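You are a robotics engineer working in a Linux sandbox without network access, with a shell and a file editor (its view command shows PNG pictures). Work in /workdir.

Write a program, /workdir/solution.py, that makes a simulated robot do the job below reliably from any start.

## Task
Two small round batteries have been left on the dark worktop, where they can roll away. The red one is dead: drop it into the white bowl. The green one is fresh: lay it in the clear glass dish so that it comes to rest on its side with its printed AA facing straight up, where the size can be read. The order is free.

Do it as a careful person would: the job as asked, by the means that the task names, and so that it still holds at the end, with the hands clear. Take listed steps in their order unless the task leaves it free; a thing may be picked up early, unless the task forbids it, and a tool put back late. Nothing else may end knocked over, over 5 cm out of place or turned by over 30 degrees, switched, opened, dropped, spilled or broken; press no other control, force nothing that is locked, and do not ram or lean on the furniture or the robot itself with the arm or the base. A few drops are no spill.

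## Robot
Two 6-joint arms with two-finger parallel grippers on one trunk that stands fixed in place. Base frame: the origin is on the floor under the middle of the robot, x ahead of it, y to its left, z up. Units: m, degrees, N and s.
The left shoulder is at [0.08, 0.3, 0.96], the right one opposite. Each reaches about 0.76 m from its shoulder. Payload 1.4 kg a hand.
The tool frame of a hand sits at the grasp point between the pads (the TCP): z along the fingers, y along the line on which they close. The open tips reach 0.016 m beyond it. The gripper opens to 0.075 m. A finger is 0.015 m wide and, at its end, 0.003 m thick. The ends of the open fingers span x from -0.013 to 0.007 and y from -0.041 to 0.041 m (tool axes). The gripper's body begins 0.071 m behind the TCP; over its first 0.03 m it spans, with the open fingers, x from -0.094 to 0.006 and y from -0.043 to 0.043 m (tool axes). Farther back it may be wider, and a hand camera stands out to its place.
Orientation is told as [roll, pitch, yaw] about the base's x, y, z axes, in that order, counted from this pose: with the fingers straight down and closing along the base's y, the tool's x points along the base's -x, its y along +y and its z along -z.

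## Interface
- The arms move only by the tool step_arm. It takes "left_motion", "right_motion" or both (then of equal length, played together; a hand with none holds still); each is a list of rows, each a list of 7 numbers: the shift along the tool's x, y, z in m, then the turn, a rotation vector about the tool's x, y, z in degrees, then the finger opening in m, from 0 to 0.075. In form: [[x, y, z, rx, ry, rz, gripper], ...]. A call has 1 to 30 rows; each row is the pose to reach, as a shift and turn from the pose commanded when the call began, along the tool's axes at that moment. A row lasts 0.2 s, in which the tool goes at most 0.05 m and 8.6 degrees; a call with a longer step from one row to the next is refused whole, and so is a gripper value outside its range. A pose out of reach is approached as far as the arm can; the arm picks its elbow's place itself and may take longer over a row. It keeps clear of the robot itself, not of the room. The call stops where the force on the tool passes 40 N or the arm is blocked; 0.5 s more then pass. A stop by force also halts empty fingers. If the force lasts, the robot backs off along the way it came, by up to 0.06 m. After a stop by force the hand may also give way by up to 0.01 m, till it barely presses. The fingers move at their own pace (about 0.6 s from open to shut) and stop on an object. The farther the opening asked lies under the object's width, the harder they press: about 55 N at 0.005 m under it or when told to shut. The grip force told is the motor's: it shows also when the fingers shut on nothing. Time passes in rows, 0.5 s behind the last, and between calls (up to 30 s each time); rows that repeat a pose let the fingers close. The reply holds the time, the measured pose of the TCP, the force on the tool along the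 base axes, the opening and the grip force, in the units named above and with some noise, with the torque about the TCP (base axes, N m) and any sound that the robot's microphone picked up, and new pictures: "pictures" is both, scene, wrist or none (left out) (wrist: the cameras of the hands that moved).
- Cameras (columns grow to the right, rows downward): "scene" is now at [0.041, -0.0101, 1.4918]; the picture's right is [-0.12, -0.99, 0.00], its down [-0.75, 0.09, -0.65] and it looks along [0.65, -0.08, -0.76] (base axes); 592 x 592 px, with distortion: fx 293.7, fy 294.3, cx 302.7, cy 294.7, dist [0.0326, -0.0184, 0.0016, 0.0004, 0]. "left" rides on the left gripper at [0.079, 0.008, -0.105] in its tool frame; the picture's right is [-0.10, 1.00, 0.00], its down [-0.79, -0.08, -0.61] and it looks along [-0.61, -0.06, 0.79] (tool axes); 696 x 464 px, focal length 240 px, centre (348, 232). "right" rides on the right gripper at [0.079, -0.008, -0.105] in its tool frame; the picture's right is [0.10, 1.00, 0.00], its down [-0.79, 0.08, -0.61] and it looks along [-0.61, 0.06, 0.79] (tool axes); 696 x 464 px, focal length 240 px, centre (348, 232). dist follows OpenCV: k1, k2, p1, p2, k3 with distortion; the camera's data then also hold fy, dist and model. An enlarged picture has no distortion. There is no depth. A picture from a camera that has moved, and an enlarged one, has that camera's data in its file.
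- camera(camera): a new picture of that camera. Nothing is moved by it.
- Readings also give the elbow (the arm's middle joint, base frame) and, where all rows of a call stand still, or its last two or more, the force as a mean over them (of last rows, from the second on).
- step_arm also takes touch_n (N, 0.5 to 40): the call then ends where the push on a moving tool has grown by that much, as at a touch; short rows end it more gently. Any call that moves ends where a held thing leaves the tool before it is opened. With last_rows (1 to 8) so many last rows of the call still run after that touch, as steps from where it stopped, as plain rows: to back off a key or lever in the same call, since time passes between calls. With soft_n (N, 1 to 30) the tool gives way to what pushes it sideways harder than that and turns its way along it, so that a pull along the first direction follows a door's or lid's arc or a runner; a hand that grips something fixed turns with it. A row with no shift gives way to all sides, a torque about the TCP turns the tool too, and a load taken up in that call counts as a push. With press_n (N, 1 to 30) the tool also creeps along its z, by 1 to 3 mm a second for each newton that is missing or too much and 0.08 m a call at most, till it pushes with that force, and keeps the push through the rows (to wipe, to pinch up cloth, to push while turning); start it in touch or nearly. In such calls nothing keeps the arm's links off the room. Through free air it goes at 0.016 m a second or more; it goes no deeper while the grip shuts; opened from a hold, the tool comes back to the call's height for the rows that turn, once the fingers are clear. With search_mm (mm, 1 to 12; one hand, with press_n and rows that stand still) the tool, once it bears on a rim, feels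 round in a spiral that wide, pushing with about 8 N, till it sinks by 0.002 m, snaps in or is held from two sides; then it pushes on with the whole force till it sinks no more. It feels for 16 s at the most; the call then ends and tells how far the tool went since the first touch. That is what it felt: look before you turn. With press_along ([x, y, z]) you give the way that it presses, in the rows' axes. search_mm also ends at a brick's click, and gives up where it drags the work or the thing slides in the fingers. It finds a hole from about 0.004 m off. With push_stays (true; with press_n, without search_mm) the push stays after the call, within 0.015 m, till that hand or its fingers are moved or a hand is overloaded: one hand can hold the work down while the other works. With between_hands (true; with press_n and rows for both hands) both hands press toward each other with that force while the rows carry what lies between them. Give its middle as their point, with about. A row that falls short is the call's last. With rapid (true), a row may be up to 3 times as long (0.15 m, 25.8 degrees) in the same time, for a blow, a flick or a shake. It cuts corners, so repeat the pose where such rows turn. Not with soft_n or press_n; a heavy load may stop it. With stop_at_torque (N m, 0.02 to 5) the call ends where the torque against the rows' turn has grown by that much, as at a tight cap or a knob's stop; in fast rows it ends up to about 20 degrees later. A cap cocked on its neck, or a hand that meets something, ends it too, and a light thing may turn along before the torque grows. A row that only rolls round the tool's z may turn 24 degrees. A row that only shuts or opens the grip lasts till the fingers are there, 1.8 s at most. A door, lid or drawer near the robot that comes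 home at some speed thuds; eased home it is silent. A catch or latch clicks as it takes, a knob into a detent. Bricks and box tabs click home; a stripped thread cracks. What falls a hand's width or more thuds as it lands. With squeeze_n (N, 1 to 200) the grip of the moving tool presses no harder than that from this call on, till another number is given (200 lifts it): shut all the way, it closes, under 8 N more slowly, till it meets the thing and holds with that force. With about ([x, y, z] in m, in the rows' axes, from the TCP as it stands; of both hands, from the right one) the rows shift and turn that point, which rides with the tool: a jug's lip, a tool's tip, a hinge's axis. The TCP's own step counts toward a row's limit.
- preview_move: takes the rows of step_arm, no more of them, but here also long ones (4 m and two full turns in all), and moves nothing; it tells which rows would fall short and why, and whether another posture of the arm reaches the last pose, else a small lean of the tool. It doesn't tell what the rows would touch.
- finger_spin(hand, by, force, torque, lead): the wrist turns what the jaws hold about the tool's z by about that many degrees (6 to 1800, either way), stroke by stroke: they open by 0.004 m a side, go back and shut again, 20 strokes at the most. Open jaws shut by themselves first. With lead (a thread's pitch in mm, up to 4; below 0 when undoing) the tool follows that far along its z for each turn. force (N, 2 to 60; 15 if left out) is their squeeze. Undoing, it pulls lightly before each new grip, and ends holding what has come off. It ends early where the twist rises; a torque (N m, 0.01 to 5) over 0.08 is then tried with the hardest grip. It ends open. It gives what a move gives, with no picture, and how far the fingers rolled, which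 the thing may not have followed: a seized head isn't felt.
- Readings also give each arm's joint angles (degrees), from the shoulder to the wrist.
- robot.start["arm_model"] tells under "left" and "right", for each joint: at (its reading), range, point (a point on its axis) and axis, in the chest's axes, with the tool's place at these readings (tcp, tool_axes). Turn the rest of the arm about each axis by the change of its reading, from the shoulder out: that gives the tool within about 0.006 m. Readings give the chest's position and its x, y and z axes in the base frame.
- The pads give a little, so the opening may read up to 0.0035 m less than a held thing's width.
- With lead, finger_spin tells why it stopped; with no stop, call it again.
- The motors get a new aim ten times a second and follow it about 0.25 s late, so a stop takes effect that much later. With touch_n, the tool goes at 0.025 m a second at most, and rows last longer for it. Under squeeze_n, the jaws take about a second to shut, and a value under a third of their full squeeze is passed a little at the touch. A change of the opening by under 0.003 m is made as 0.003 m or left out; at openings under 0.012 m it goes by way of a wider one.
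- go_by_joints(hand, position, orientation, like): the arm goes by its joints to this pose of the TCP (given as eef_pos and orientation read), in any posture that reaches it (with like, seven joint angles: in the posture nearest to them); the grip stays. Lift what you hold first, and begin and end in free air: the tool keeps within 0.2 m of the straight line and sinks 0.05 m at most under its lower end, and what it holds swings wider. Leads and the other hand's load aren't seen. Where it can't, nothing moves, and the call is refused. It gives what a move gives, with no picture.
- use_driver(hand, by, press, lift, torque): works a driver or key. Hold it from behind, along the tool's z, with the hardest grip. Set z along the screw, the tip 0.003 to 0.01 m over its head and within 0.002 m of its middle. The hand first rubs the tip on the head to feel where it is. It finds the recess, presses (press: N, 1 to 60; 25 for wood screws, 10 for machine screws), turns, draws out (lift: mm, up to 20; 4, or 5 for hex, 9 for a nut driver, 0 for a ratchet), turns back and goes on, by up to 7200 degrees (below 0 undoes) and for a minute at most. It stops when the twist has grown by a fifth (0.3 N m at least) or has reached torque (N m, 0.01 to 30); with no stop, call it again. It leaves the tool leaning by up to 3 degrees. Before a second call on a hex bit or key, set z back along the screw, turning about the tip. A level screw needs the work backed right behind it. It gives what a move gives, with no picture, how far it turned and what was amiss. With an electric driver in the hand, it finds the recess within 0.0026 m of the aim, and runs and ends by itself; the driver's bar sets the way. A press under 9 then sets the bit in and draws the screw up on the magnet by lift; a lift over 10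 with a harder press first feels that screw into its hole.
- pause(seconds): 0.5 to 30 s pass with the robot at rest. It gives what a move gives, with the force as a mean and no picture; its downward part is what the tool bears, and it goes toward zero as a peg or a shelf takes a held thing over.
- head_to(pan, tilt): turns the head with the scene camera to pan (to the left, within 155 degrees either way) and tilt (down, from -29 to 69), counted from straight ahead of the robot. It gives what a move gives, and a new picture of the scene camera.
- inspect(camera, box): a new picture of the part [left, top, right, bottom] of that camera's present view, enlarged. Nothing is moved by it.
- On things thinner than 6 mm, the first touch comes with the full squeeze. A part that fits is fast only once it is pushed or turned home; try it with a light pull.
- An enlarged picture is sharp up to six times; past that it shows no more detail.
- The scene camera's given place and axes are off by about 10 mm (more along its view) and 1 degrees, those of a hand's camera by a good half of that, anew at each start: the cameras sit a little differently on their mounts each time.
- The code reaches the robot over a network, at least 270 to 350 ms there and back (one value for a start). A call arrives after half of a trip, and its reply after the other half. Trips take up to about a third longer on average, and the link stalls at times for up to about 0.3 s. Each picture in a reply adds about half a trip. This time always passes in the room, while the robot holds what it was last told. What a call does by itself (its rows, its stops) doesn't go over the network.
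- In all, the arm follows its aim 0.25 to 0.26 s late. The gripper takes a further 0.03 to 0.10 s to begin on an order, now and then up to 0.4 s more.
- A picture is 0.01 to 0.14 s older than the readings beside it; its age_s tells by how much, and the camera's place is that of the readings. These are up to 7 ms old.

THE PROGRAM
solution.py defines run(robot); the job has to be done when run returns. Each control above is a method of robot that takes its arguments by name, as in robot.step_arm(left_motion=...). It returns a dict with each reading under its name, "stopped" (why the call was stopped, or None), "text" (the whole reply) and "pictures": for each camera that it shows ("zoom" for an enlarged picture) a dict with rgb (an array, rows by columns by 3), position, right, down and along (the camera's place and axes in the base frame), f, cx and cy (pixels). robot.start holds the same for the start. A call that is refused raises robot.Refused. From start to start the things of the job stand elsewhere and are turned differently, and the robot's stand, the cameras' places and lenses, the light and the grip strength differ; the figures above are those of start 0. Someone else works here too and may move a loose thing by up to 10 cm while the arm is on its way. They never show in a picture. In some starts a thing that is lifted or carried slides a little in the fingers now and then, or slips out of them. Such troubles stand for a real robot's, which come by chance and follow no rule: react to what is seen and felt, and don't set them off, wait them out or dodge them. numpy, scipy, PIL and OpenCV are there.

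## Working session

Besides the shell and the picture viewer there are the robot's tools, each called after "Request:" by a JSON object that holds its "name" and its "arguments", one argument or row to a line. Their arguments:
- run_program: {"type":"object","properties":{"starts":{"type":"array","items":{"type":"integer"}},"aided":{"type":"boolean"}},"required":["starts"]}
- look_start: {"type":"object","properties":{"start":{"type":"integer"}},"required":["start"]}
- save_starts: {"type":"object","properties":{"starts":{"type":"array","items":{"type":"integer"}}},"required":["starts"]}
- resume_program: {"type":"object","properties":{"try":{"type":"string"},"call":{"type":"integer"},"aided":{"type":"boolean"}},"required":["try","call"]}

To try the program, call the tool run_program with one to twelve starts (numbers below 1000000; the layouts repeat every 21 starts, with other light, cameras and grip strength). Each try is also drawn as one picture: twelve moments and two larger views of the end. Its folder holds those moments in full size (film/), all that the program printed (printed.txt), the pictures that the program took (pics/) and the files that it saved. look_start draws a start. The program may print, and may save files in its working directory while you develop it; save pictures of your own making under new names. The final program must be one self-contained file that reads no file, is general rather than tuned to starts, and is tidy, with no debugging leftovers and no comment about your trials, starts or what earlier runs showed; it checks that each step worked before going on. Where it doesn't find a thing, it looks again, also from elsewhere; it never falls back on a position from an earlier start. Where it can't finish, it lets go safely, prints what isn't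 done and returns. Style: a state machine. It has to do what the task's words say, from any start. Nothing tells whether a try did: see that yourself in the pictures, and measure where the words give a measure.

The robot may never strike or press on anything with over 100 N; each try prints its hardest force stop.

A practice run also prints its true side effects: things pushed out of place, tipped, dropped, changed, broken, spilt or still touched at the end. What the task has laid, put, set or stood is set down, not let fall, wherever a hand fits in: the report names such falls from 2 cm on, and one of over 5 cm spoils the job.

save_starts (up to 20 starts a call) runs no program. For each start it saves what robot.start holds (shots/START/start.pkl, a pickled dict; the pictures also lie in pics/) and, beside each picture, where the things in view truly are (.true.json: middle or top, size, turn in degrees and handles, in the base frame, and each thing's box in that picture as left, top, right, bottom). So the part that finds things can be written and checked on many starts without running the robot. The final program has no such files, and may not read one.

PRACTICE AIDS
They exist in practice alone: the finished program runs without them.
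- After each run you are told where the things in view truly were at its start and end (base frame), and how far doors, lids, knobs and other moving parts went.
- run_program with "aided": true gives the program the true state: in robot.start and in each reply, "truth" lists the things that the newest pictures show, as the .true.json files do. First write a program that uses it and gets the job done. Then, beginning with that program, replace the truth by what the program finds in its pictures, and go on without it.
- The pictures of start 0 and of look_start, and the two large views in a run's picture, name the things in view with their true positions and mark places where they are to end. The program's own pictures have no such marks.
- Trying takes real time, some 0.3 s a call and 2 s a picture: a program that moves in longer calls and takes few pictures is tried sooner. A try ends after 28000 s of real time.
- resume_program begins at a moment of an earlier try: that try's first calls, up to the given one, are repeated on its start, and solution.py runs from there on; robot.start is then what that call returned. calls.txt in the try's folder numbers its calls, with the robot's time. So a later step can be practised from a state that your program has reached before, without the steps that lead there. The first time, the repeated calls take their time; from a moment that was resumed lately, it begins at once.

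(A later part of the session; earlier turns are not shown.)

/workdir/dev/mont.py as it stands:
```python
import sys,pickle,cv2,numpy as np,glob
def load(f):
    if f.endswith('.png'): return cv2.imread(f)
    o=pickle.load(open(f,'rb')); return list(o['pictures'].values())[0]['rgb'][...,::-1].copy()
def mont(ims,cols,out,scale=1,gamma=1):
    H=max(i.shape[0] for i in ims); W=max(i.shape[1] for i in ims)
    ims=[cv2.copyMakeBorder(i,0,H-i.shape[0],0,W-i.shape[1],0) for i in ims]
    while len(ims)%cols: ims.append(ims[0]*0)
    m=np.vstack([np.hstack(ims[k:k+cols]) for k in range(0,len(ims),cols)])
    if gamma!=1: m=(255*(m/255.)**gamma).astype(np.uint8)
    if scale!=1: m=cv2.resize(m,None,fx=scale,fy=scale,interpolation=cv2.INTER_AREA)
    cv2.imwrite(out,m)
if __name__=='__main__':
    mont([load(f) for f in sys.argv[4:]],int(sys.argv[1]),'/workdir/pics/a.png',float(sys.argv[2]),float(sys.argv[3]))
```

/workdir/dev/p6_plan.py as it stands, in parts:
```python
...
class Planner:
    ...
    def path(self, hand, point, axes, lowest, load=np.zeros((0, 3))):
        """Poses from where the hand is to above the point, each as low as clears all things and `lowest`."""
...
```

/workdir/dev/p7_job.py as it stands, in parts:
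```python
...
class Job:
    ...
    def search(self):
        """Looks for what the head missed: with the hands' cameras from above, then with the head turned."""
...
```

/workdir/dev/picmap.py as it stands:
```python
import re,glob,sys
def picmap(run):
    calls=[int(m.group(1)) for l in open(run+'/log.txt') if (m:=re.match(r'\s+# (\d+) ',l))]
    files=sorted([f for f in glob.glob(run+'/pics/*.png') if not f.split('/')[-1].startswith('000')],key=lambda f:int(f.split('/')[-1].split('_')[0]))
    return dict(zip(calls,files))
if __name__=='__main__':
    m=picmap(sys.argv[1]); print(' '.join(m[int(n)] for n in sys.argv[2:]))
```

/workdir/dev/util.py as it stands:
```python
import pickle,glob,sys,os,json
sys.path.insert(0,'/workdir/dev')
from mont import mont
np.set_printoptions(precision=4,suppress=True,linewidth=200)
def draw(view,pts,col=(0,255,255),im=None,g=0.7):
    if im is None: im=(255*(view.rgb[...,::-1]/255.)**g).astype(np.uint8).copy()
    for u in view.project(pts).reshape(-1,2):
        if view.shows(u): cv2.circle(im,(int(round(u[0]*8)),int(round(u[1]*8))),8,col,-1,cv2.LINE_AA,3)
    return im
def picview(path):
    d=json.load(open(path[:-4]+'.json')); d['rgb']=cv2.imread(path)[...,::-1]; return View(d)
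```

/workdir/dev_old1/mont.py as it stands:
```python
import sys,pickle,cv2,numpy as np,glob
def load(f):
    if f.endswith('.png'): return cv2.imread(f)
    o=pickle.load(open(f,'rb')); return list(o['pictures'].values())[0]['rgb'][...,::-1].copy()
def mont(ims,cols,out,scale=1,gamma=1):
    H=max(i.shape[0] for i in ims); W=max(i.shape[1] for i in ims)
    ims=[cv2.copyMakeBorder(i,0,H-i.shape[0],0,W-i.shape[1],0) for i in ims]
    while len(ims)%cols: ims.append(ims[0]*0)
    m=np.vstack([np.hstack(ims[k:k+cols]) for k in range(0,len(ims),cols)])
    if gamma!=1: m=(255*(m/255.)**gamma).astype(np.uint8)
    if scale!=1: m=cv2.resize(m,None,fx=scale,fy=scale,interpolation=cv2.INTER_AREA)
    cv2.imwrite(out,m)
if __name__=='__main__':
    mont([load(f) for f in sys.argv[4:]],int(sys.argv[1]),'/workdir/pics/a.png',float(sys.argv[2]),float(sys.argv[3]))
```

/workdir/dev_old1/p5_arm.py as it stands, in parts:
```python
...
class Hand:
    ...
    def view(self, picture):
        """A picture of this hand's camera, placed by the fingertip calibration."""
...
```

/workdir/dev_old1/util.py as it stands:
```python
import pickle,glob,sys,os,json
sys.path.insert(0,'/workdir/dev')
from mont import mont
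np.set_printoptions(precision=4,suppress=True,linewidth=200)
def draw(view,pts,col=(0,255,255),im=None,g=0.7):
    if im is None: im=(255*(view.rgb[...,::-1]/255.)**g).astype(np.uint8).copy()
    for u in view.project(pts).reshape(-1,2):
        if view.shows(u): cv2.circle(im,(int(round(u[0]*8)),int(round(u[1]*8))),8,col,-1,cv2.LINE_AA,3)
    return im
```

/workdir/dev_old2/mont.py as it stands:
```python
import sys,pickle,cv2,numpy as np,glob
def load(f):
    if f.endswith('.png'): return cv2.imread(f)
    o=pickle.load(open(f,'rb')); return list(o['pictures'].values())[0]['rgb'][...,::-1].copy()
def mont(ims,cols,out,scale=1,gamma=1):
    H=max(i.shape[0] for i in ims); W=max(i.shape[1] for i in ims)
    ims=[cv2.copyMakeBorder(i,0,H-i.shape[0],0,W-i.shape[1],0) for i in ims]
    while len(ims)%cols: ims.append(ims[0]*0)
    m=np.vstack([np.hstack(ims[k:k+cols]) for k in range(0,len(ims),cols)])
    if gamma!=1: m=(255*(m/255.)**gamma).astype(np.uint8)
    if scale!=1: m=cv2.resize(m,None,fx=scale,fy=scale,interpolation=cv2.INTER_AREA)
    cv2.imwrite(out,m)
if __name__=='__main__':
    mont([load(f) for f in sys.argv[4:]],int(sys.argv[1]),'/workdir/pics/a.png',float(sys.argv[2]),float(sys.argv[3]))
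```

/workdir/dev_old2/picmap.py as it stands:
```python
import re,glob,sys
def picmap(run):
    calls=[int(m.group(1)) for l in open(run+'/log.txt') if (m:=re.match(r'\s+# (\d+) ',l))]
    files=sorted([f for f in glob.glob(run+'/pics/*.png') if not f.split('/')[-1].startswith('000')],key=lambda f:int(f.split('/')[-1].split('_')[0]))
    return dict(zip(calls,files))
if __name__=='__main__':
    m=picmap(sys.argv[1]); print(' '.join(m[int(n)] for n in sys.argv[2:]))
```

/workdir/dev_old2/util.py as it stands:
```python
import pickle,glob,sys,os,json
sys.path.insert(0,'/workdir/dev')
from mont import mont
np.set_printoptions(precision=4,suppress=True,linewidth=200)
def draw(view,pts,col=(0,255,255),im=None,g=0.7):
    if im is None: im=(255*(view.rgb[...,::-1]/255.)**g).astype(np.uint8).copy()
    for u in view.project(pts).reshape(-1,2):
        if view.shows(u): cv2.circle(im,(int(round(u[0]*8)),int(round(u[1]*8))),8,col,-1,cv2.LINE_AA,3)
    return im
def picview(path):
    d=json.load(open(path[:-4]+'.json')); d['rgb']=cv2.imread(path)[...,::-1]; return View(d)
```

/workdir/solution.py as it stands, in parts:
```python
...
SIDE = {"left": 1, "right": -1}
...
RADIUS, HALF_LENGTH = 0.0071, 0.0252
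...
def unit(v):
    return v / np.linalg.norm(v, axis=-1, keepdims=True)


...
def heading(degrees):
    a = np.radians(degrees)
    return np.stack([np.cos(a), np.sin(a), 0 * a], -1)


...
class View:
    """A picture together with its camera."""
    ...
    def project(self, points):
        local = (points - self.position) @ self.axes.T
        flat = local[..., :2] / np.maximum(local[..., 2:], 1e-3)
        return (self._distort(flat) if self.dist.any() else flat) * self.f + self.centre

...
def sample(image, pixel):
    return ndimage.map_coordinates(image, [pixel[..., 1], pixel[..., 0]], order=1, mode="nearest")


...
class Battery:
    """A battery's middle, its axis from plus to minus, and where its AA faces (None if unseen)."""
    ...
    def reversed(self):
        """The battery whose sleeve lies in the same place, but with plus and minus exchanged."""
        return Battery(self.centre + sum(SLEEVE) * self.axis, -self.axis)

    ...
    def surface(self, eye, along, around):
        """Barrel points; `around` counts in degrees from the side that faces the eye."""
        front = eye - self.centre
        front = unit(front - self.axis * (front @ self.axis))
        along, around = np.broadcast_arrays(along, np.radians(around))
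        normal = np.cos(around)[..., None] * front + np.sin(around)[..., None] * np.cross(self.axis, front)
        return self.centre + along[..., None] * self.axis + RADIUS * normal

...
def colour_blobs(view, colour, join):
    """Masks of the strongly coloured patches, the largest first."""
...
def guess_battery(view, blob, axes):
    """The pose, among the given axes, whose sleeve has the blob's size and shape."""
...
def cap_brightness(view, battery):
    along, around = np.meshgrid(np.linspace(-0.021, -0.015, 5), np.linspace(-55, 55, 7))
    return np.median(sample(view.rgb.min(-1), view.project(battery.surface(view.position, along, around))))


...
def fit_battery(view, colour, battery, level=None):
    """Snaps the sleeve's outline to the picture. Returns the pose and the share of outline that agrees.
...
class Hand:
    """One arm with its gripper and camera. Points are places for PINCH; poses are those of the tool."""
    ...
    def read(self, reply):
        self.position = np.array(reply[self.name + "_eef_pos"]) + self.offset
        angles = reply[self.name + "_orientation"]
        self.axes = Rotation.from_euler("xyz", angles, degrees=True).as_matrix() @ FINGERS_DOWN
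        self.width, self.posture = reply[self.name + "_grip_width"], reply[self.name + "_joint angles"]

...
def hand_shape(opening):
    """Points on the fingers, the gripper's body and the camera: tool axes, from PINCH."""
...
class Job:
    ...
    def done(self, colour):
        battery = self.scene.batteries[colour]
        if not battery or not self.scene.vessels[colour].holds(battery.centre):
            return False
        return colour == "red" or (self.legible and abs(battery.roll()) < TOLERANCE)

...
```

View /workdir/pics/a.png

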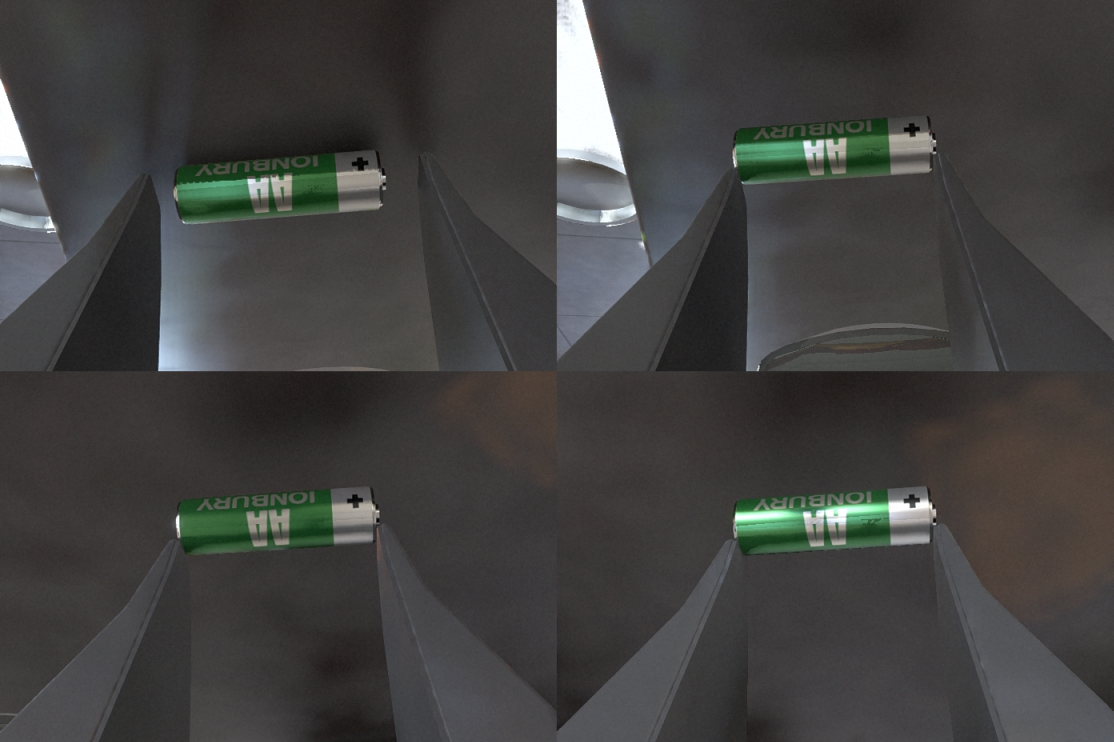

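```bash
cd /workdir; sed -n '36,84p;104,246p' runs/013_start106/log.txt | grep -v "tv glass\|0.506, -0.115\|^label\|vessel\|# " | sed -E 's/ lag \[.*\] play \[[^]]*\]//' | cut -c1-150
```

```text
== APPROACH red
      truth [0.572, -0.066, 0.912] 132.0 tilt 0 [0.905, 0.919]
      tv white breakfast bowl [0.446, 0.198, 0.936]
    l 44.9 36 [577.1 -55.  988.8] q [ 32.38  54.72  30.36  48.04  79.8  -11.15] [-10.7, 5.3, -3.6] 0.036
     fit red [575.4 -63.6 921.7] 127.6 0.001 0.91 False caps 78 13
  offset left [ 0.    0.   -0.01]
== GRASP red
      truth [0.572, -0.066, 0.912] 132.0 tilt 0 [0.905, 0.919]
      tv white breakfast bowl [0.446, 0.198, 0.936]
    l 48.8 5 [577.  -56.2 951.8] q [ 32.17  60.17  24.94  50.88  76.21 -14.54] [-5.5, 2.7, -1.4] 0.036
     fit red [701.5 -55.9 825.4] 137.3 0.037 0.23 False caps 46 17
     fit red [579.7 -62.2 910.3] 130.7 -0.006 0.0 True caps 26 30
  in tool [27.8 -1.2 28.9] False
    l 52.1 5 [576.5 -59.8 921.7] q [ 32.39  61.42  28.56  47.94  75.79 -15.21] [-10.2, 6.4, -2.1] 0.036
     fit red [651.5 -33.2 877.6] 146.9 -0.052 0.12 False caps 60 3
     fit red [ 565.6 -301.6  945.1] 21.8 0.041 0.29 False caps 37 37
     fit red [570.4 -50.7 915.6] 128.7 0.043 0.0 True caps 18 34
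  in tool [7.9 1.8 6.5] False
    l 55.8 2 [578.4 -56.  911.4] q [ 32.17  60.36  32.78  45.12  76.5  -14.66] [5.9, -3.8, 0.7] 0.036
    l 57.0 2 [575.3 -59.3 912.1] q [ 32.47  59.27  34.9   43.77  76.1  -14.8 ] [6.4, -4.0, 0.5] 0.036
    l 58.6 3 [576.1 -55.1 916.8] q [ 32.32  59.79  32.49  46.1   76.8  -14.94] [-4.9, 3.2, -1.3] 0.036
  in tool [ 1.5 -1.8  5.1] False
    l 60.1 3 [576.1 -60.4 910.9] q [ 32.51  59.39  35.04  43.29  76.08 -14.72] [-1.1, 1.0, -1.8] 0.036
    l 61.6 3 [576.7 -57.  914.5] q [ 32.25  59.59  33.69  44.76  76.14 -14.91] [2.4, -1.3, 1.6] 0.036
    l 62.9 2 [575.8 -58.4 912.2] q [ 32.53  59.82  33.64  44.74  76.74 -14.38] [-5.8, 4.0, -1.8] 0.036
  in tool [0.  0.5 0.1] False
  offset left [ 0.001  0.005 -0.01 ]
    l 64.3 2 [576.6 -58.2 912.3] q [ 32.44  60.01  33.3   44.83  76.55 -14.65] [-1.1, 1.1, -0.7] 0.036
    l 67.8 4 [576.4 -58.7 915.6] q [ 32.44  59.49  33.75  44.51  76.42 -14.49] [2.3, -1.0, -0.7] 0.0
    l 69.5 4 [576.4 -58.7 915.6] q [ 32.45  59.73  33.23  44.88  76.45 -14.51] [1.3, -0.8, 1.4] 0.0
    l 71.4 4 [576.4 -58.7 915.5] q [ 32.45  59.72  33.28  44.85  76.45 -14.51] [2.0, -0.9, 1.1] 0.036
NOTE FAIL red grasp 1030
== WITHDRAW red
      truth [0.587, 0.018, 0.912] -139.0 tilt 130 [0.902, 0.922]
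      tv white breakfast bowl [0.446, 0.198, 0.936]
    l 74.9 13 [ 578.3  -58.2 1027.2] q [ 32.28  53.72  24.68  49.14  76.3  -14.66] [-5.7, 2.6, -3.3] 0.036
    l 83.9 35 [ 269.2  459.6 1099.7] q [-35.78  -8.52  79.68  83.62  92.01   3.82] [-1.0, -2.6, -2.2] 0.068
  grasp ('left', 90, np.float64(38.57142857142858), 0.068) 0.55 24
== APPROACH red
      truth [0.587, 0.018, 0.912] -139.0 tilt 130 [0.902, 0.922]
      tv white breakfast bowl [0.446, 0.198, 0.936]
    l 100.5 32 [591.5  30.3 994.8] q [ 24.58  52.46  28.32  57.14  75.72 -19.11] [-7.3, 3.8, -2.3] 0.068
     fit red [589.8  14.6 904.7] 36.3 0.075 0.75 False caps 40 118
     fit red [597.9  20.6 905.4] -143.6 -0.075 0.77 True caps 117 40
  offset left [ 0.001  0.005 -0.003]
== GRASP red
      truth [0.587, 0.018, 0.912] -139.0 tilt 130 [0.902, 0.922]
      tv white breakfast bowl [0.446, 0.198, 0.936]
    l 105.2 7 [592.4  28.9 946.8] q [ 25.47  57.07  30.7   53.94  75.86 -25.  ] [2.5, -0.3, 1.4] 0.068
     fit red [579.8  19.1 912.2] 36.9 0.084 0.98 False caps 32 97
  in tool [21.4 -8.1 25.7] True
    l 107.8 3 [588.5  26.4 924. ] q [ 26.19  56.88  35.47  51.01  77.24 -24.25] [7.5, -2.9, 2.2] 0.068
     fit red [578.   18.5 913.4] 36.8 0.078 0.89 False caps 31 92
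  in tool [ 6.2 -3.2  7.7] True
    l 110.4 3 [589.5  22.7 925.8] q [ 26.34  55.18  38.99  47.76  76.85 -24.13] [6.7, -3.6, 5.8] 0.068
    l 111.9 3 [590.6  20.1 925.1] q [ 26.49  54.9   39.99  46.39  76.79 -24.03] [7.3, -4.3, 6.5] 0.068
    l 113.7 4 [591.3  23.  922.9] q [ 26.33  54.41  41.35  45.55  77.13 -24.18] [-1.1, -1.5, 6.6] 0.068
NOTE FAIL red grasp 1017
== WITHDRAW red
      truth [0.587, 0.018, 0.912] -139.0 tilt 130 [0.902, 0.922]
      tv white breakfast bowl [0.447, 0.195, 0.939]
    l 118.0 16 [ 574.4   33.8 1020.1] q [ 26.08  49.83  28.84  58.85  77.14 -23.63] [-5.6, 2.6, -4.3] 0.068
    l 126.2 32 [ 269.1  459.4 1099.5] q [-33.46  -9.09  81.92  82.14  92.98   5.92] [-3.2, -3.1, -6.1] 0.068
== SURVEY red
      truth [0.587, 0.018, 0.912] -139.0 tilt 130 [0.902, 0.922]
      tv white breakfast bowl [0.446, 0.2, 0.936]
     fit red [584.4  20.9 912.4] 40.8 0.002 0.96 False caps 8 135
     fit green [ 506.2 -118.4  912.3] 80.0 -0.001 0.88 False caps 31 124
     roll 43.9 True
== PLAN red
      truth [0.587, 0.018, 0.912] -139.0 tilt 130 [0.902, 0.922]
      tv white breakfast bowl [0.446, 0.2, 0.936]
  grasp ('left', 90, np.float64(41.142857142857146), 0.068) 2.01 23
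== APPROACH red
      truth [0.587, 0.018, 0.912] -139.0 tilt 130 [0.902, 0.922]
      tv white breakfast bowl [0.446, 0.2, 0.936]
    l 140.4 32 [593.3  29.2 995.1] q [ 24.56  54.11  27.62  54.88  74.43 -18.7 ] [7.6, -4.2, 2.2] 0.068
     fit red [583.7  21.9 911.7] 36.8 0.082 0.75 False caps 37 102
     fit red [591.7  27.9 912.5] -143.2 -0.082 0.75 True caps 102 37
  offset left [-0.005  0.012 -0.003]
== GRASP red
      truth [0.587, 0.018, 0.912] -139.0 tilt 130 [0.902, 0.922]
      tv white breakfast bowl [0.446, 0.2, 0.936]
    l 145.2 7 [591.5  31.  942.5] q [ 25.14  54.46  36.71  50.22  75.56 -23.97] [2.0, -0.2, 2.0] 0.068
     fit red [579.3  18.7 911.7] 36.9 0.082 0.95 False caps 28 96
  in tool [17.3 -8.3 24.4] True
    l 147.9 2 [590.7  25.2 928.5] q [ 25.81  51.57  45.96  42.47  76.04 -23.99] [12.7, -6.6, 2.9] 0.068
    l 149.4 3 [583.5  22.9 921.2] q [ 26.12  51.42  47.27  42.66  75.42 -23.96] [6.6, -1.6, 0.6] 0.068
    l 150.9 3 [587.4  26.  926.1] q [ 25.83  51.82  45.54  43.64  75.93 -23.86] [-0.5, 0.7, 0.6] 0.068
     fit red [579.9  20.2 912.7] 36.7 0.078 0.86 False caps 30 87
  in tool [ 8.4  0.5 10.1] True
    l 153.3 2 [588.3  26.1 914.1] q [ 25.48  50.88  50.37  39.18  74.82 -24.19] [6.3, -4.4, 1.3] 0.068
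     fit red [579.3  20.1 913.6] 36.2 0.079 0.84 False caps 32 77
  in tool [ 0.6  0.  -0. ] True
  offset left [-0.005  0.012 -0.006]
    l 155.7 2 [588.3  26.7 911.9] q [ 25.46  50.9   50.26  39.34  74.91 -24.16] [-1.2, 0.1, -0.6] 0.068
    l 158.9 4 [588.7  27.  914.3] q [ 25.46  51.09  49.34  40.13  75.04 -24.18] [1.8, 0.3, 0.9] 0.049
    l 160.6 4 [588.7  27.  914.3] q [ 25.46  51.09  49.34  40.13  75.04 -24.18] [0.0, 0.8, 0.5] 0.049
== CARRY red
      truth [0.587, 0.02, 0.912] -138.0 tilt 141 [0.902, 0.922]
      tv white breakfast bowl [0.446, 0.201, 0.936]
    l 162.4 4 [586.9  27.2 946.5] q [ 25.49  51.72  40.91  47.73  74.95 -24.23] [-7.7, 4.9, -2.0] 0.049
  place [0.45  0.212 0.959] [-15.   15.4] 0.44 roll -26.1
    l 164.8 5 [587.3  27.2 974.2] q [ 25.52  54.61  29.32  55.77  75.11 -24.21] [-9.7, 5.1, -5.0] 0.049
    l 168.1 12 [511.8 123.8 984.4] q [ 21.26  37.35  51.12  65.43  84.18 -10.7 ] [0.7, -0.3, -1.7] 0.049
  place [0.45  0.212 0.959] [-15.   15.4] 0.38 roll -26.1
    l 172.2 9 [450.9 209.5 966.8] q [14.45 26.97 69.31 69.13 89.69 -0.83] [-3.6, 0.7, -2.4] 0.049
  place [0.45  0.212 0.959] [-15.   15.4] 0.32 roll -26.1
== RELEASE red
      truth [0.45, 0.197, 0.971] -99.0 tilt 115 [0.96, 0.981]
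      tv white breakfast bowl [0.446, 0.202, 0.936]
   hand check [0.45  0.212]
    l 175.4 2 [450.2 212.7 971.6] q [16.04 25.65 70.36 68.49 94.46 -0.16] [5.5, -0.7, 1.8] 0.049
    l 177.0 3 [449.8 212.5 958.1] q [16.08 25.31 73.93 65.36 94.47 -0.12] [6.5, -0.8, 1.6] 0.049
     fit red [444.9 202.7 954.2] 75.6 0.086 1.0 False caps 42 71
      truth [0.45, 0.202, 0.961] -98.0 tilt 116 [0.95, 0.972]
      tv white breakfast bowl [0.446, 0.202, 0.936]
    l 180.0 4 [449.7 212.4 958.1] q [16.1  25.29 73.96 65.35 94.48 -0.1 ] [5.3, -0.5, 1.0] 0.063
     fit red [446.4 203.7 912. ] 75.4 0.034 1.0 False caps 42 61
     fit red [449.8 212.1 957.5] -96.1 -0.054 0.0 True caps 47 58
      truth [0.45, 0.202, 0.919] -98.0 tilt 116 [0.91, 0.929]
      tv white breakfast bowl [0.446, 0.202, 0.936]
== WITHDRAW red
      truth [0.45, 0.202, 0.919] -98.0 tilt 116 [0.91, 0.929]
      tv white breakfast bowl [0.446, 0.202, 0.936]
    l 183.7 8 [ 447.9  211.7 1034.6] q [16.28 28.5  51.29 83.41 94.5  -0.02] [-4.6, 1.7, -3.6] 0.063
    l 188.4 19 [ 271.8  461.1 1095.6] q [-33.64  -7.88  81.05  82.49  92.84   5.79] [0.4, -0.9, -3.3] 0.068
```

```bash
cd /workdir; cat > /tmp/cam.py <<'E'
exec(open('/workdir/solution.py').read()); exec(open('/workdir/dev/util.py').read())
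class R: pass
ims=[]
for s in (15,3,9):
    st=pickle.load(open(f'/workdir/shots/{s}/start.pkl','rb')); r=R(); r.start=st
    v=View(st['pictures']['scene'])
    for n in SIDE:
        h=Hand(r,n); pts=h.point+hand_shape(0.075)@h.axes.T
        c=v.project(h.position+h.axes@np.array([0.03,0,-0.08])); x,y=np.int32(c)-55; x=np.clip(x,0,592-110); y=np.clip(y,0,592-110)
        im=cv2.resize((255*(v.rgb[y:y+110,x:x+110,::-1]/255)**0.6).astype(np.uint8),None,fx=4,fy=4,interpolation=cv2.INTER_CUBIC)
        for u in v.project(pts): cv2.circle(im,tuple(np.int32((u-[x,y]+0.5)*4)),1,(0,255,255),-1)
        u=v.project(h.position+h.axes@h.camera.position); cv2.circle(im,tuple(np.int32((u-[x,y]+0.5)*4)),3,(0,0,255),-1)
        ims.append(im)
mont(ims,3,'/workdir/pics/a.png')
E
python3 /tmp/cam.py
```

```text
(no output)
```

View /workdir/pics/a.png

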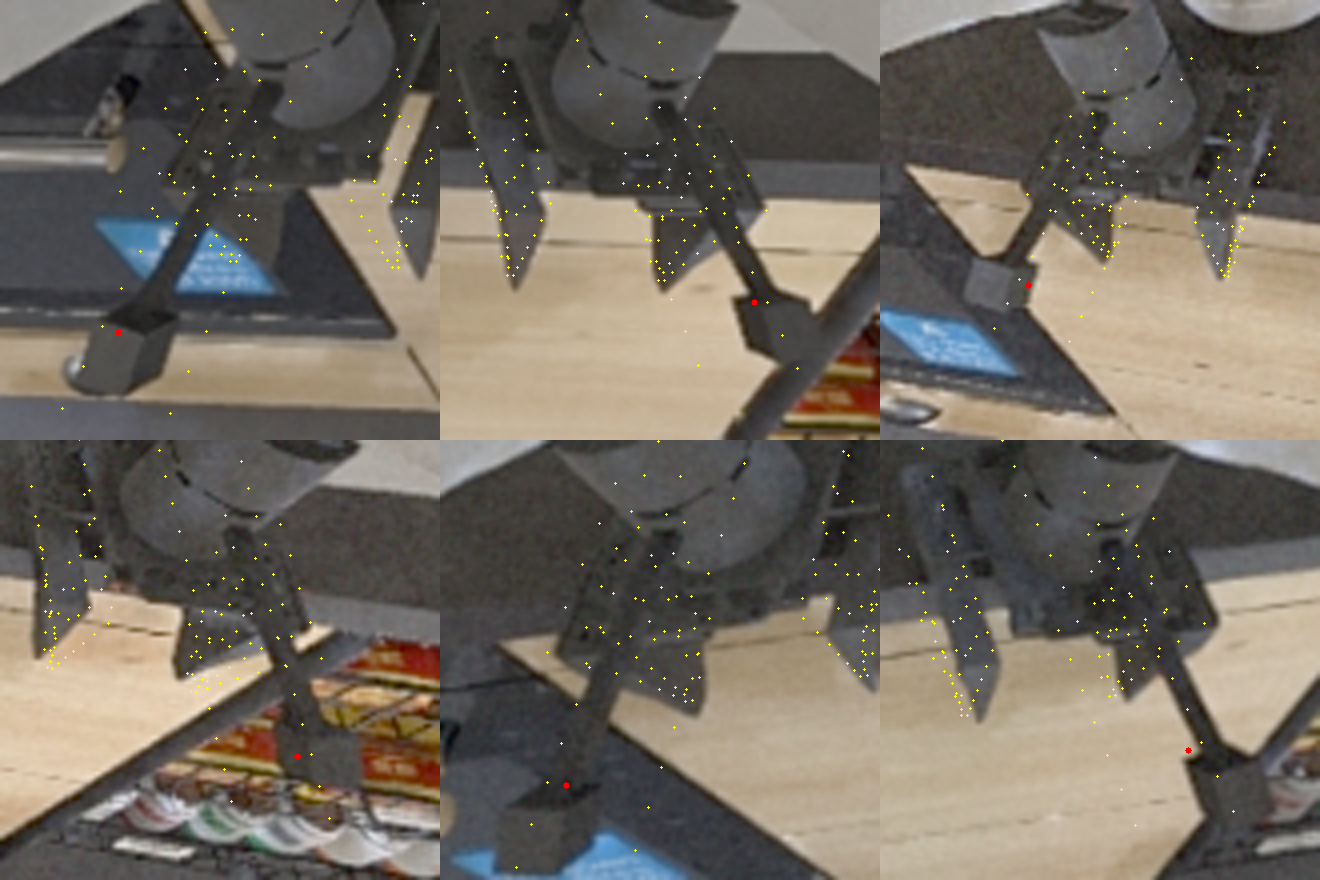

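```bash
cd /workdir; grep -n "tv glass\|^== REL\|^== GRA\|touched\|^== WIT" runs/013_start110/log.txt | awk -F'tv glass dish' '{ if ($2!="") { if ($2!=p) print $0; p=$2 } else print $0 }' | tail -32 | tr '\n' ' ' | sed 's/  */ /g'; echo; sed -n '858,892p' runs/013_start110/log.txt | grep -v "tv \|0.352, 0.183\|^label\|vessel\|# " | sed -E 's/ play \[[^]]*\]//' | cut -c1-175; sed -n '413,448p' runs/013_start109/log.txt | grep -v "tv wh\|0.591, 0.124\|^label\|vessel\|# " | sed -E 's/ play \[[^]]*\]//' | cut -c1-175
```

```text
5: tv glass dish [0.391, -0.175, 0.928] 50:== WITHDRAW red 92:== WITHDRAW red 134:== GRASP red 191:== RELEASE red 213:== WITHDRAW red 250:== GRASP green 270:== WITHDRAW green 329:== GRASP green 369:== RELEASE green 388: touched at -2.6 2 410:== WITHDRAW green 469:== GRASP green 572:== RELEASE green 587: touched at 4.2 2 605:== WITHDRAW green 643:== WITHDRAW green 682:== GRASP green 739:== RELEASE green 755: touched at 0.7 2 775:== WITHDRAW green 814:== GRASP green 860:== RELEASE green 876: touched at 0.9 2 896:== WITHDRAW green 936:== GRASP green 986:== RELEASE green 1002: touched at 4.3 2 1022: tv glass dish [0.391, -0.179, 0.928] 1024:== WITHDRAW green 
  held [ 0.3 -0.1  1. ] [-0.011 -1.     0.006] -20.4
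  place [ 0.374 -0.2    0.917] [ 0.  25.7] 0.04 roll 5.3
== RELEASE green
      truth [0.392, -0.177, 0.935] -86.0 tilt 38 [0.925, 0.945]
   hand check [ 0.374 -0.2  ]
    r 553.9 2 [ 377.9 -198.3  944.2] q [ 22.34   4.14 108.22  42.35  97.63  21.39] lag [ 0.26 -0.82  0.63 -0.45  0.45  0.14] [4.3, 1.7, 0.3] 0.0495
    r 555.1 2 [ 371.4 -200.8  940.6] q [ 22.62   3.64 109.33  42.69  98.05  20.98] lag [ 0.13 -0.52  0.27  0.44  0.32 -0.23] [3.5, 1.9, 0.6] 0.0495
    r 556.6 3 [ 375.8 -198.8  928. ] q [ 22.46   4.84 111.03  39.45  97.79  21.42] lag [-0.14  0.25  0.47 -0.37 -0.34  0.16] [0.3, -0.7, 1.6] 0.0495
    r 557.8 2 [ 376.  -198.7  925.9] q [ 22.5    5.1  111.2   39.14  97.82  21.38] lag [-0.17  0.12  0.74 -0.63 -0.37  0.2 ] [0.4, 0.3, 2.0] 0.0495
    r 559.0 2 [ 374.9 -198.9  922.8] q [ 22.52   5.09 111.91  38.54  97.79  21.42] lag [-0.19  0.25  0.48 -0.6  -0.34  0.16] [0.1, 1.8, 2.0] 0.0495
    r 560.2 2 [ 375.4 -199.3  920.3] q [ 22.45   5.22 112.38  37.85  97.84  21.43] lag [-0.12  0.27  0.44 -0.48 -0.39  0.15] [-0.2, -0.2, 2.9] 0.0495
    r 561.5 2 [ 375.6 -199.1  918.3] q [ 22.41   5.34 112.72  37.35  97.73  21.38] lag [-0.08  0.29  0.53 -0.55 -0.28  0.2 ] [-0.1, 1.6, 1.9] 0.0495
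    r 562.7 2 [ 375.6 -198.8  918.2] q [ 22.47   5.29 112.83  37.2   97.75  21.33] lag [-0.14  0.48  0.86 -0.97 -0.3   0.25] [1.0, 1.0, 4.3] 0.0495
    r 563.9 2 [ 375.9 -198.9  918. ] q [ 22.44   5.36 112.8   37.17  97.78  21.4 ] lag [-0.11  0.57  1.31 -1.51 -0.33  0.18] [2.0, 0.3, 7.2] 0.0495
  touched at 0.9 2
    r 565.5 4 [ 376.4 -198.8  918. ] q [ 22.46   5.2  113.08  36.74  97.84  21.44] lag [-0.13  0.72  1.03 -1.09 -0.39  0.13] [2.5, 1.6, 5.4] 0.0499
    r 567.3 2 [ 376.5 -198.9  917.8] q [ 22.41   5.11 113.25  36.51  97.76  21.38] lag [-0.08  1.    1.35 -1.55 -0.32  0.2 ] [0.5, 2.0, 7.6] 0.0499
    r 569.3 3 [ 376.3 -198.6  918.4] q [ 22.51   4.92 113.37  36.41  97.88  21.44] lag [-0.11  0.19 -0.12  0.1  -0.12 -0.06] [4.2, 2.3, 1.9] 0.0499
    r 571.5 4 [ 376.  -198.   918.4] q [ 22.62   4.91 113.39  36.41  97.89  21.45] lag [-0.22  0.21 -0.14  0.1  -0.12 -0.07] [-0.7, -0.6, 0.5] 0.0499
     fit green [ 375.4 -209.   917.4] 90.2 0.039 0.62 False caps 35 66
     fit green [ 375.4 -198.9  917.8] -89.8 -0.04 0.62 True caps 63 35
      truth [0.39, -0.17, 0.917] -86.0 tilt 34 [0.907, 0.927]
    r 574.1 4 [ 376.4 -198.5  918.6] q [ 22.47   4.9  113.35  36.41  97.77  21.4 ] lag [-0.07  0.21 -0.1   0.11 -0.01 -0.02] [2.3, 1.2, 1.5] 0.064
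     fit green [ 374.2 -208.8  917.3] 90.6 0.036 0.61 False caps 24 100
     fit green [ 374.4 -198.8  918. ] -89.2 0.011 0.52 True caps 69 24
      truth [0.388, -0.17, 0.917] -86.0 tilt 21 [0.908, 0.927]
     fit green [ 430.5 -173.9  928.7] 91.9 0.0 0.36 True caps 56 41
  place [ 0.426 -0.174  0.917] [ 0.  43.7] 2.39 roll 34.0
== RELEASE green
      truth [0.433, -0.164, 0.927] 92.0 tilt 21 [0.917, 0.936]
      tv glass dish [0.434, -0.17, 0.928]
   hand check [ 0.426 -0.174]
    r 280.4 3 [ 423.7 -176.3  938.4] q [ 26.41   0.97 118.31  21.04 108.47  19.29] lag [ 0.35 -1.38 -0.49  0.81  0.12  0.81] [-1.3, -0.4, -1.6] 0.0496
    r 281.6 2 [ 428.1 -173.2  944.1] q [ 26.54   0.97 117.6   20.59 108.63  19.76] lag [ 0.34 -1.38 -0.07 -0.25 -0.07  0.48] [0.1, -0.2, -1.9] 0.0496
    r 283.2 4 [ 425.9 -171.5  928.9] q [ 26.82   1.91 119.95  17.76 108.38  19.6 ] lag [ 0.04 -0.34  0.85 -0.21 -0.77 -0.28] [-0.5, 0.0, 1.1] 0.0496
    r 284.4 2 [ 425.6 -171.9  926.3] q [ 26.77   2.08 120.34  17.29 108.34  19.52] lag [ 0.09 -0.34  0.88 -0.34 -0.74 -0.2 ] [0.7, 0.9, 2.5] 0.0496
    r 285.6 2 [ 425.1 -172.1  924.4] q [ 26.76   2.16 120.66  16.99 108.3   19.54] lag [ 0.1  -0.22  0.96 -0.63 -0.7  -0.22] [0.0, -0.2, 1.2] 0.0496
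    r 287.0 2 [ 424.8 -171.8  921.8] q [ 26.83   2.33 121.1   16.4  108.35  19.6 ] lag [ 0.03 -0.2   0.92 -0.63 -0.75 -0.28] [-0.1, -0.6, 1.7] 0.0496
    r 288.3 2 [ 426.3 -171.3  920.1] q [ 26.81   2.52 121.55  15.32 108.35  19.52] lag [ 0.05 -0.18  0.87 -0.15 -0.74 -0.2 ] [-1.5, -0.2, 2.7] 0.0496
    r 289.5 2 [ 428.3 -170.3  920.1] q [ 26.82   2.72 121.59  14.65 108.4   19.61] lag [ 0.05 -0.17  1.22 -0.08 -0.79 -0.29] [0.4, -0.8, 2.4] 0.0496
    r 290.7 2 [ 429.6 -169.8  919.9] q [ 26.8    2.71 121.95  13.75 108.4   19.57] lag [ 0.06  0.05  1.25  0.22 -0.8  -0.25] [-0.2, -0.1, 3.5] 0.0496
  touched at 2.8 2
    r 292.3 4 [ 431.  -169.9  920.1] q [ 26.61   2.69 122.14  13.15 108.16  19.37] lag [ 0.25  0.07  1.06  0.82 -0.56 -0.05] [1.6, 1.6, 3.0] 0.0499
    r 293.6 2 [ 431.3 -168.5  919.6] q [ 26.8    2.79 122.27  12.7  108.18  19.16] lag [ 0.06  0.23  1.38  0.55 -0.58  0.17] [0.5, -1.3, 3.3] 0.0499
    r 295.7 3 [ 434.9 -168.9  920.4] q [ 26.61   3.15 122.02  12.1  108.35  19.  ] lag [ 0.19 -0.35  0.25  0.6  -0.17  0.15] [-1.2, -0.3, -0.1] 0.0499
    r 298.0 4 [ 435.2 -169.1  920.4] q [ 26.55   3.18 121.99  12.08 108.31  18.96] lag [ 0.25 -0.39  0.28  0.61 -0.13  0.2 ] [-2.4, -1.4, -0.2] 0.0499
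     fit green [ 521.1 -162.8  906.5] 76.3 -0.037 0.5 False caps 40 39
     fit green [ 435.7 -168.5  919.3] 91.9 0.007 0.34 True caps 51 41
      truth [0.439, -0.157, 0.917] 93.0 tilt 24 [0.908, 0.927]
      tv glass dish [0.434, -0.17, 0.928]
    r 301.5 4 [ 435.1 -168.4  920.6] q [ 26.62   3.12 122.08  11.92 108.23  18.89] lag [ 0.18 -0.32  0.2   0.78 -0.05  0.26] [0.7, 0.7, -0.1] 0.0638
     fit green [ 532.1 -163.   907.1] 79.4 -0.016 0.55 False caps 40 37
     fit green [ 442.9 -168.2  919.7] 90.3 0.013 0.5 True caps 51 51
      truth [0.446, -0.157, 0.917] 93.0 tilt 37 [0.907, 0.927]
```

```bash
cd /workdir; for r in runs/013_start1*; do grep -A2 "hand check" $r/log.txt | grep -v "^--\|# " | tr '\n' ' ' | sed 's/  */ /g; s/hand check/\n/g'; done; echo; grep -h -B1 "NOTE flip" runs/013*/log.txt | grep fit | awk '{print $(NF-4),$(NF-1),$NF}' | tr '\n' ';'; echo; echo head scores; grep -h "vessel glass" runs/013*/log.txt | awk '{print $(NF-2)}' | sort -n | awk '{a[NR]=$1} END{for(i=1;i<=NR;i+=int(NR/15))printf "%s ",a[i]; print ""}'
```

```text
 
 [0.484 0.248] vessel white bowl [0.48 0.264] 0.65 old 0.18 
 [ 0.53 -0.306] vessel glass dish [ 0.536 -0.318] 0.16 old 0.06  
 [0.45 0.212] vessel white bowl [0.44 0.218] 0.6 old 0.22 
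 [ 0.488 -0.308] vessel glass dish [ 0.488 -0.298] 0.34 old 0.2  
 [0.634 0.222] vessel white bowl [0.734 0.238] 0.38 old 0.26 
 [ 0.49 -0.202] vessel glass dish [ 0.464 -0.196] 0.26 old 0.04  
 [0.518 0.298] vessel white bowl [0.508 0.302] 0.46 old 0.25 
 [ 0.484 -0.182] vessel glass dish [ 0.484 -0.186] 0.3 old 0.25  
 [0.59 0.112] vessel white bowl [0.594 0.11 ] 0.58 old 0.48 
 [ 0.426 -0.174] vessel glass dish [ 0.438 -0.18 ] 0.2 old 0.05 
 [ 0.426 -0.174] vessel glass dish [ 0.428 -0.186] 0.24 old 0.1  
 [0.344 0.15 ] vessel white bowl [0.336 0.154] 0.48 old 0.37 
 [ 0.374 -0.2 ] vessel glass dish [ 0.404 -0.218] 0.23 old 0.08 
 [ 0.374 -0.2 ] vessel glass dish [ 0.368 -0.198] 0.27 old 0.23 
 [ 0.374 -0.2 ] vessel glass dish [ 0.376 -0.2 ] 0.28 old 0.25 
 [ 0.374 -0.202] vessel glass dish [ 0.394 -0.234] 0.31 old 0.18 
0.95 64 60;1.0 63 60;1.0 70 68;1.0 68 63;0.73 29 106;0.95 51 49;0.91 73 38;0.98 79 32;0.98 88 36;1.0 53 47;0.96 57 39;0.88 61 41;0.91 54 41;0.89 41 38;0.88 54 43;0.91 48 45;0.0 49 47;
head scores
0.15 0.22 0.27 0.31 0.36 0.46 0.47 0.49 0.5 0.51 0.51 0.52 0.55 0.57 0.59 0.61 
```

```bash
cd /workdir; python3 - <<'E'
import sys,re,glob,subprocess
sys.path.insert(0,'dev'); from picmap import picmap
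fs=[]
for run in sorted(glob.glob('runs/013_start1*')):
    L=open(run+'/log.txt').read().splitlines(); m=picmap(run); n=None
    for i,l in enumerate(L):
        g=re.match(r'\s+# (\d+) ',l)
        if g: n=int(g.group(1))
        if 'NOTE flip' in l and re.search(r'caps (29 106|73 38|79 32|88 36|57 39|61 41)',L[i-1]): fs.append(m[n]); print(run,n,L[i-1])
subprocess.run(['python3','dev/mont.py','3','0.6','0.8']+fs)
E
```

```text
runs/013_start108 49      fit red [525.5 298.9 956. ] -0.0 -0.148 0.73 True caps 29 106
runs/013_start109 110      fit green [486.  -22.7 913.2] 1.7 0.004 0.91 False caps 73 38
runs/013_start109 114      fit green [486.4 -23.6 912.3] 0.8 0.007 0.98 False caps 79 32
runs/013_start109 118      fit green [485.8 -23.3 912.9] 1.1 0.007 0.98 False caps 88 36
runs/013_start109 193      fit green [453.5   3.3 912.6] 0.1 0.033 0.96 False caps 57 39
runs/013_start109 195      fit green [453.7   1.7 912.2] -0.0 0.009 0.88 False caps 61 41
```

View /workdir/pics/a.png

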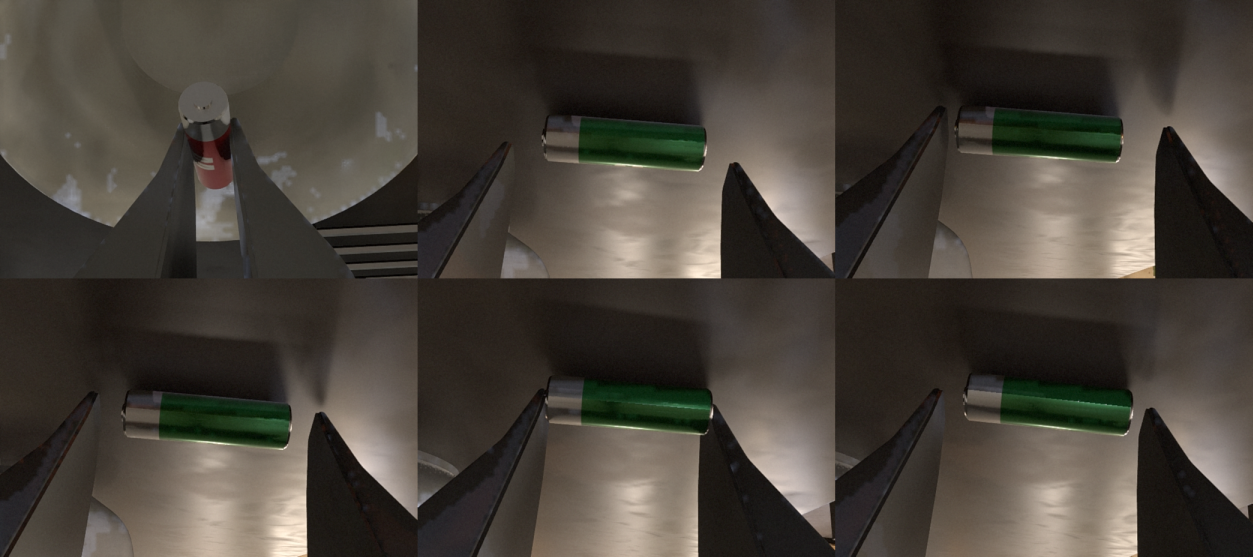

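```bash
cd /workdir; cat > dev/collect.py <<'E'
# fits every zoom picture of the given runs, stores (file, colour, centre, axis, q)
import sys,re
exec(open('/workdir/solution.py').read()); exec(open('/workdir/dev/util.py').read())
VERBOSE=False
from picmap import picmap
out=[]
for run in sys.argv[2:]:
    L=open(run+'/log.txt').read().splitlines(); m=picmap(run); n=None; done=set()
    for i,l in enumerate(L):
        g=re.match(r'\s+# (\d+) (\w+) (\w+)',l)
        if g: n=int(g.group(1)); cam=g.group(3)
        g=re.match(r'\s+fit (\w+) \[(.*)\] (\S+) (\S+) (\S+)',l)
        if g and float(g.group(5))>0.6 and n not in done and n in m:
            done.add(n); v=picview(m[n]); near=Battery(np.array(g.group(2).split(),float)/1000,heading(float(g.group(3))))
            rad=RADIUS*v.f[0]/np.linalg.norm(near.centre-v.position); bl=colour_blobs(v,g.group(1),int(rad/4)+1)
            if not bl: continue
            b,q=fit_battery(v,g.group(1),guess_battery(v,bl[0],heading(np.arange(0.,180,5))))
            if q>0.6: out.append((m[n],cam,g.group(1),b.centre,b.axis,q))
pickle.dump(out,open(sys.argv[1],'wb')); print(len(out))
E
time python3 dev/collect.py /tmp/fits13.pkl runs/013_start1* runs/010_start22 runs/012_start28
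cat > /tmp/cap.py <<'E'
exec(open('/workdir/solution.py').read()); exec(open('/workdir/dev/util.py').read())
VERBOSE=False
def cap_contrast(view,b):
    across=unit(np.cross(b.axis,view.position-b.centre))
    pts=b.centre+np.linspace(-0.0225,-0.016,9)[:,None,None]*b.axis+np.linspace(-1.5,1.5,13)[:,None]*RADIUS*across
    prof=np.median(np.sqrt(sample(view.rgb.mean(-1),view.project(pts))+5),0)
    return np.abs(np.diff(prof,2)).sum()
rows=[];ims=[]
for f,cam,c,ce,ax,q in pickle.load(open('/tmp/fits13.pkl','rb')):
    v=picview(f); b=Battery(ce,ax); r=b.reversed()
    o=np.log(cap_brightness(v,b)+5)-np.log(cap_brightness(v,r)+5); n=np.log(cap_contrast(v,b)/cap_contrast(v,r))
    rows.append((o,n,cam=='scene'))
    if o*n<0 or abs(n)<0.3:
        x=b if n>0 else r; im=draw(v,x.surface(v.position,np.array([-0.02]*3),np.array([-30,0,30])),(0,0,255)); u=v.project(b.centre); 
        cv2.circle(im,tuple(np.int32(v.project(x.centre-0.02*x.axis))),9,(0,0,255),2)
        im=cv2.getRectSubPix(im,(400,240),tuple(map(float,u))); cv2.putText(im,f'{o*np.sign(n):.2f} {abs(n):.2f}',(5,25),0,0.9,(0,255,255),2); ims.append(im)
rows=np.array(rows); print(len(rows),len(ims), np.percentile(abs(rows[:,1]),[1,5,25,50]), np.percentile(abs(rows[rows[:,2]>0,1]),[1,5,25,50]))
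mont(ims[:42],6,'/workdir/pics/a.png',0.55)
E
python3 /tmp/cap.py
```

```text
447
447 20 [0.3714 1.0675 2.004  2.5395] [0.8614 0.9735 1.8748 2.7864]
real	1m17.916s
user	1m16.757s
sys	0m1.482s
```

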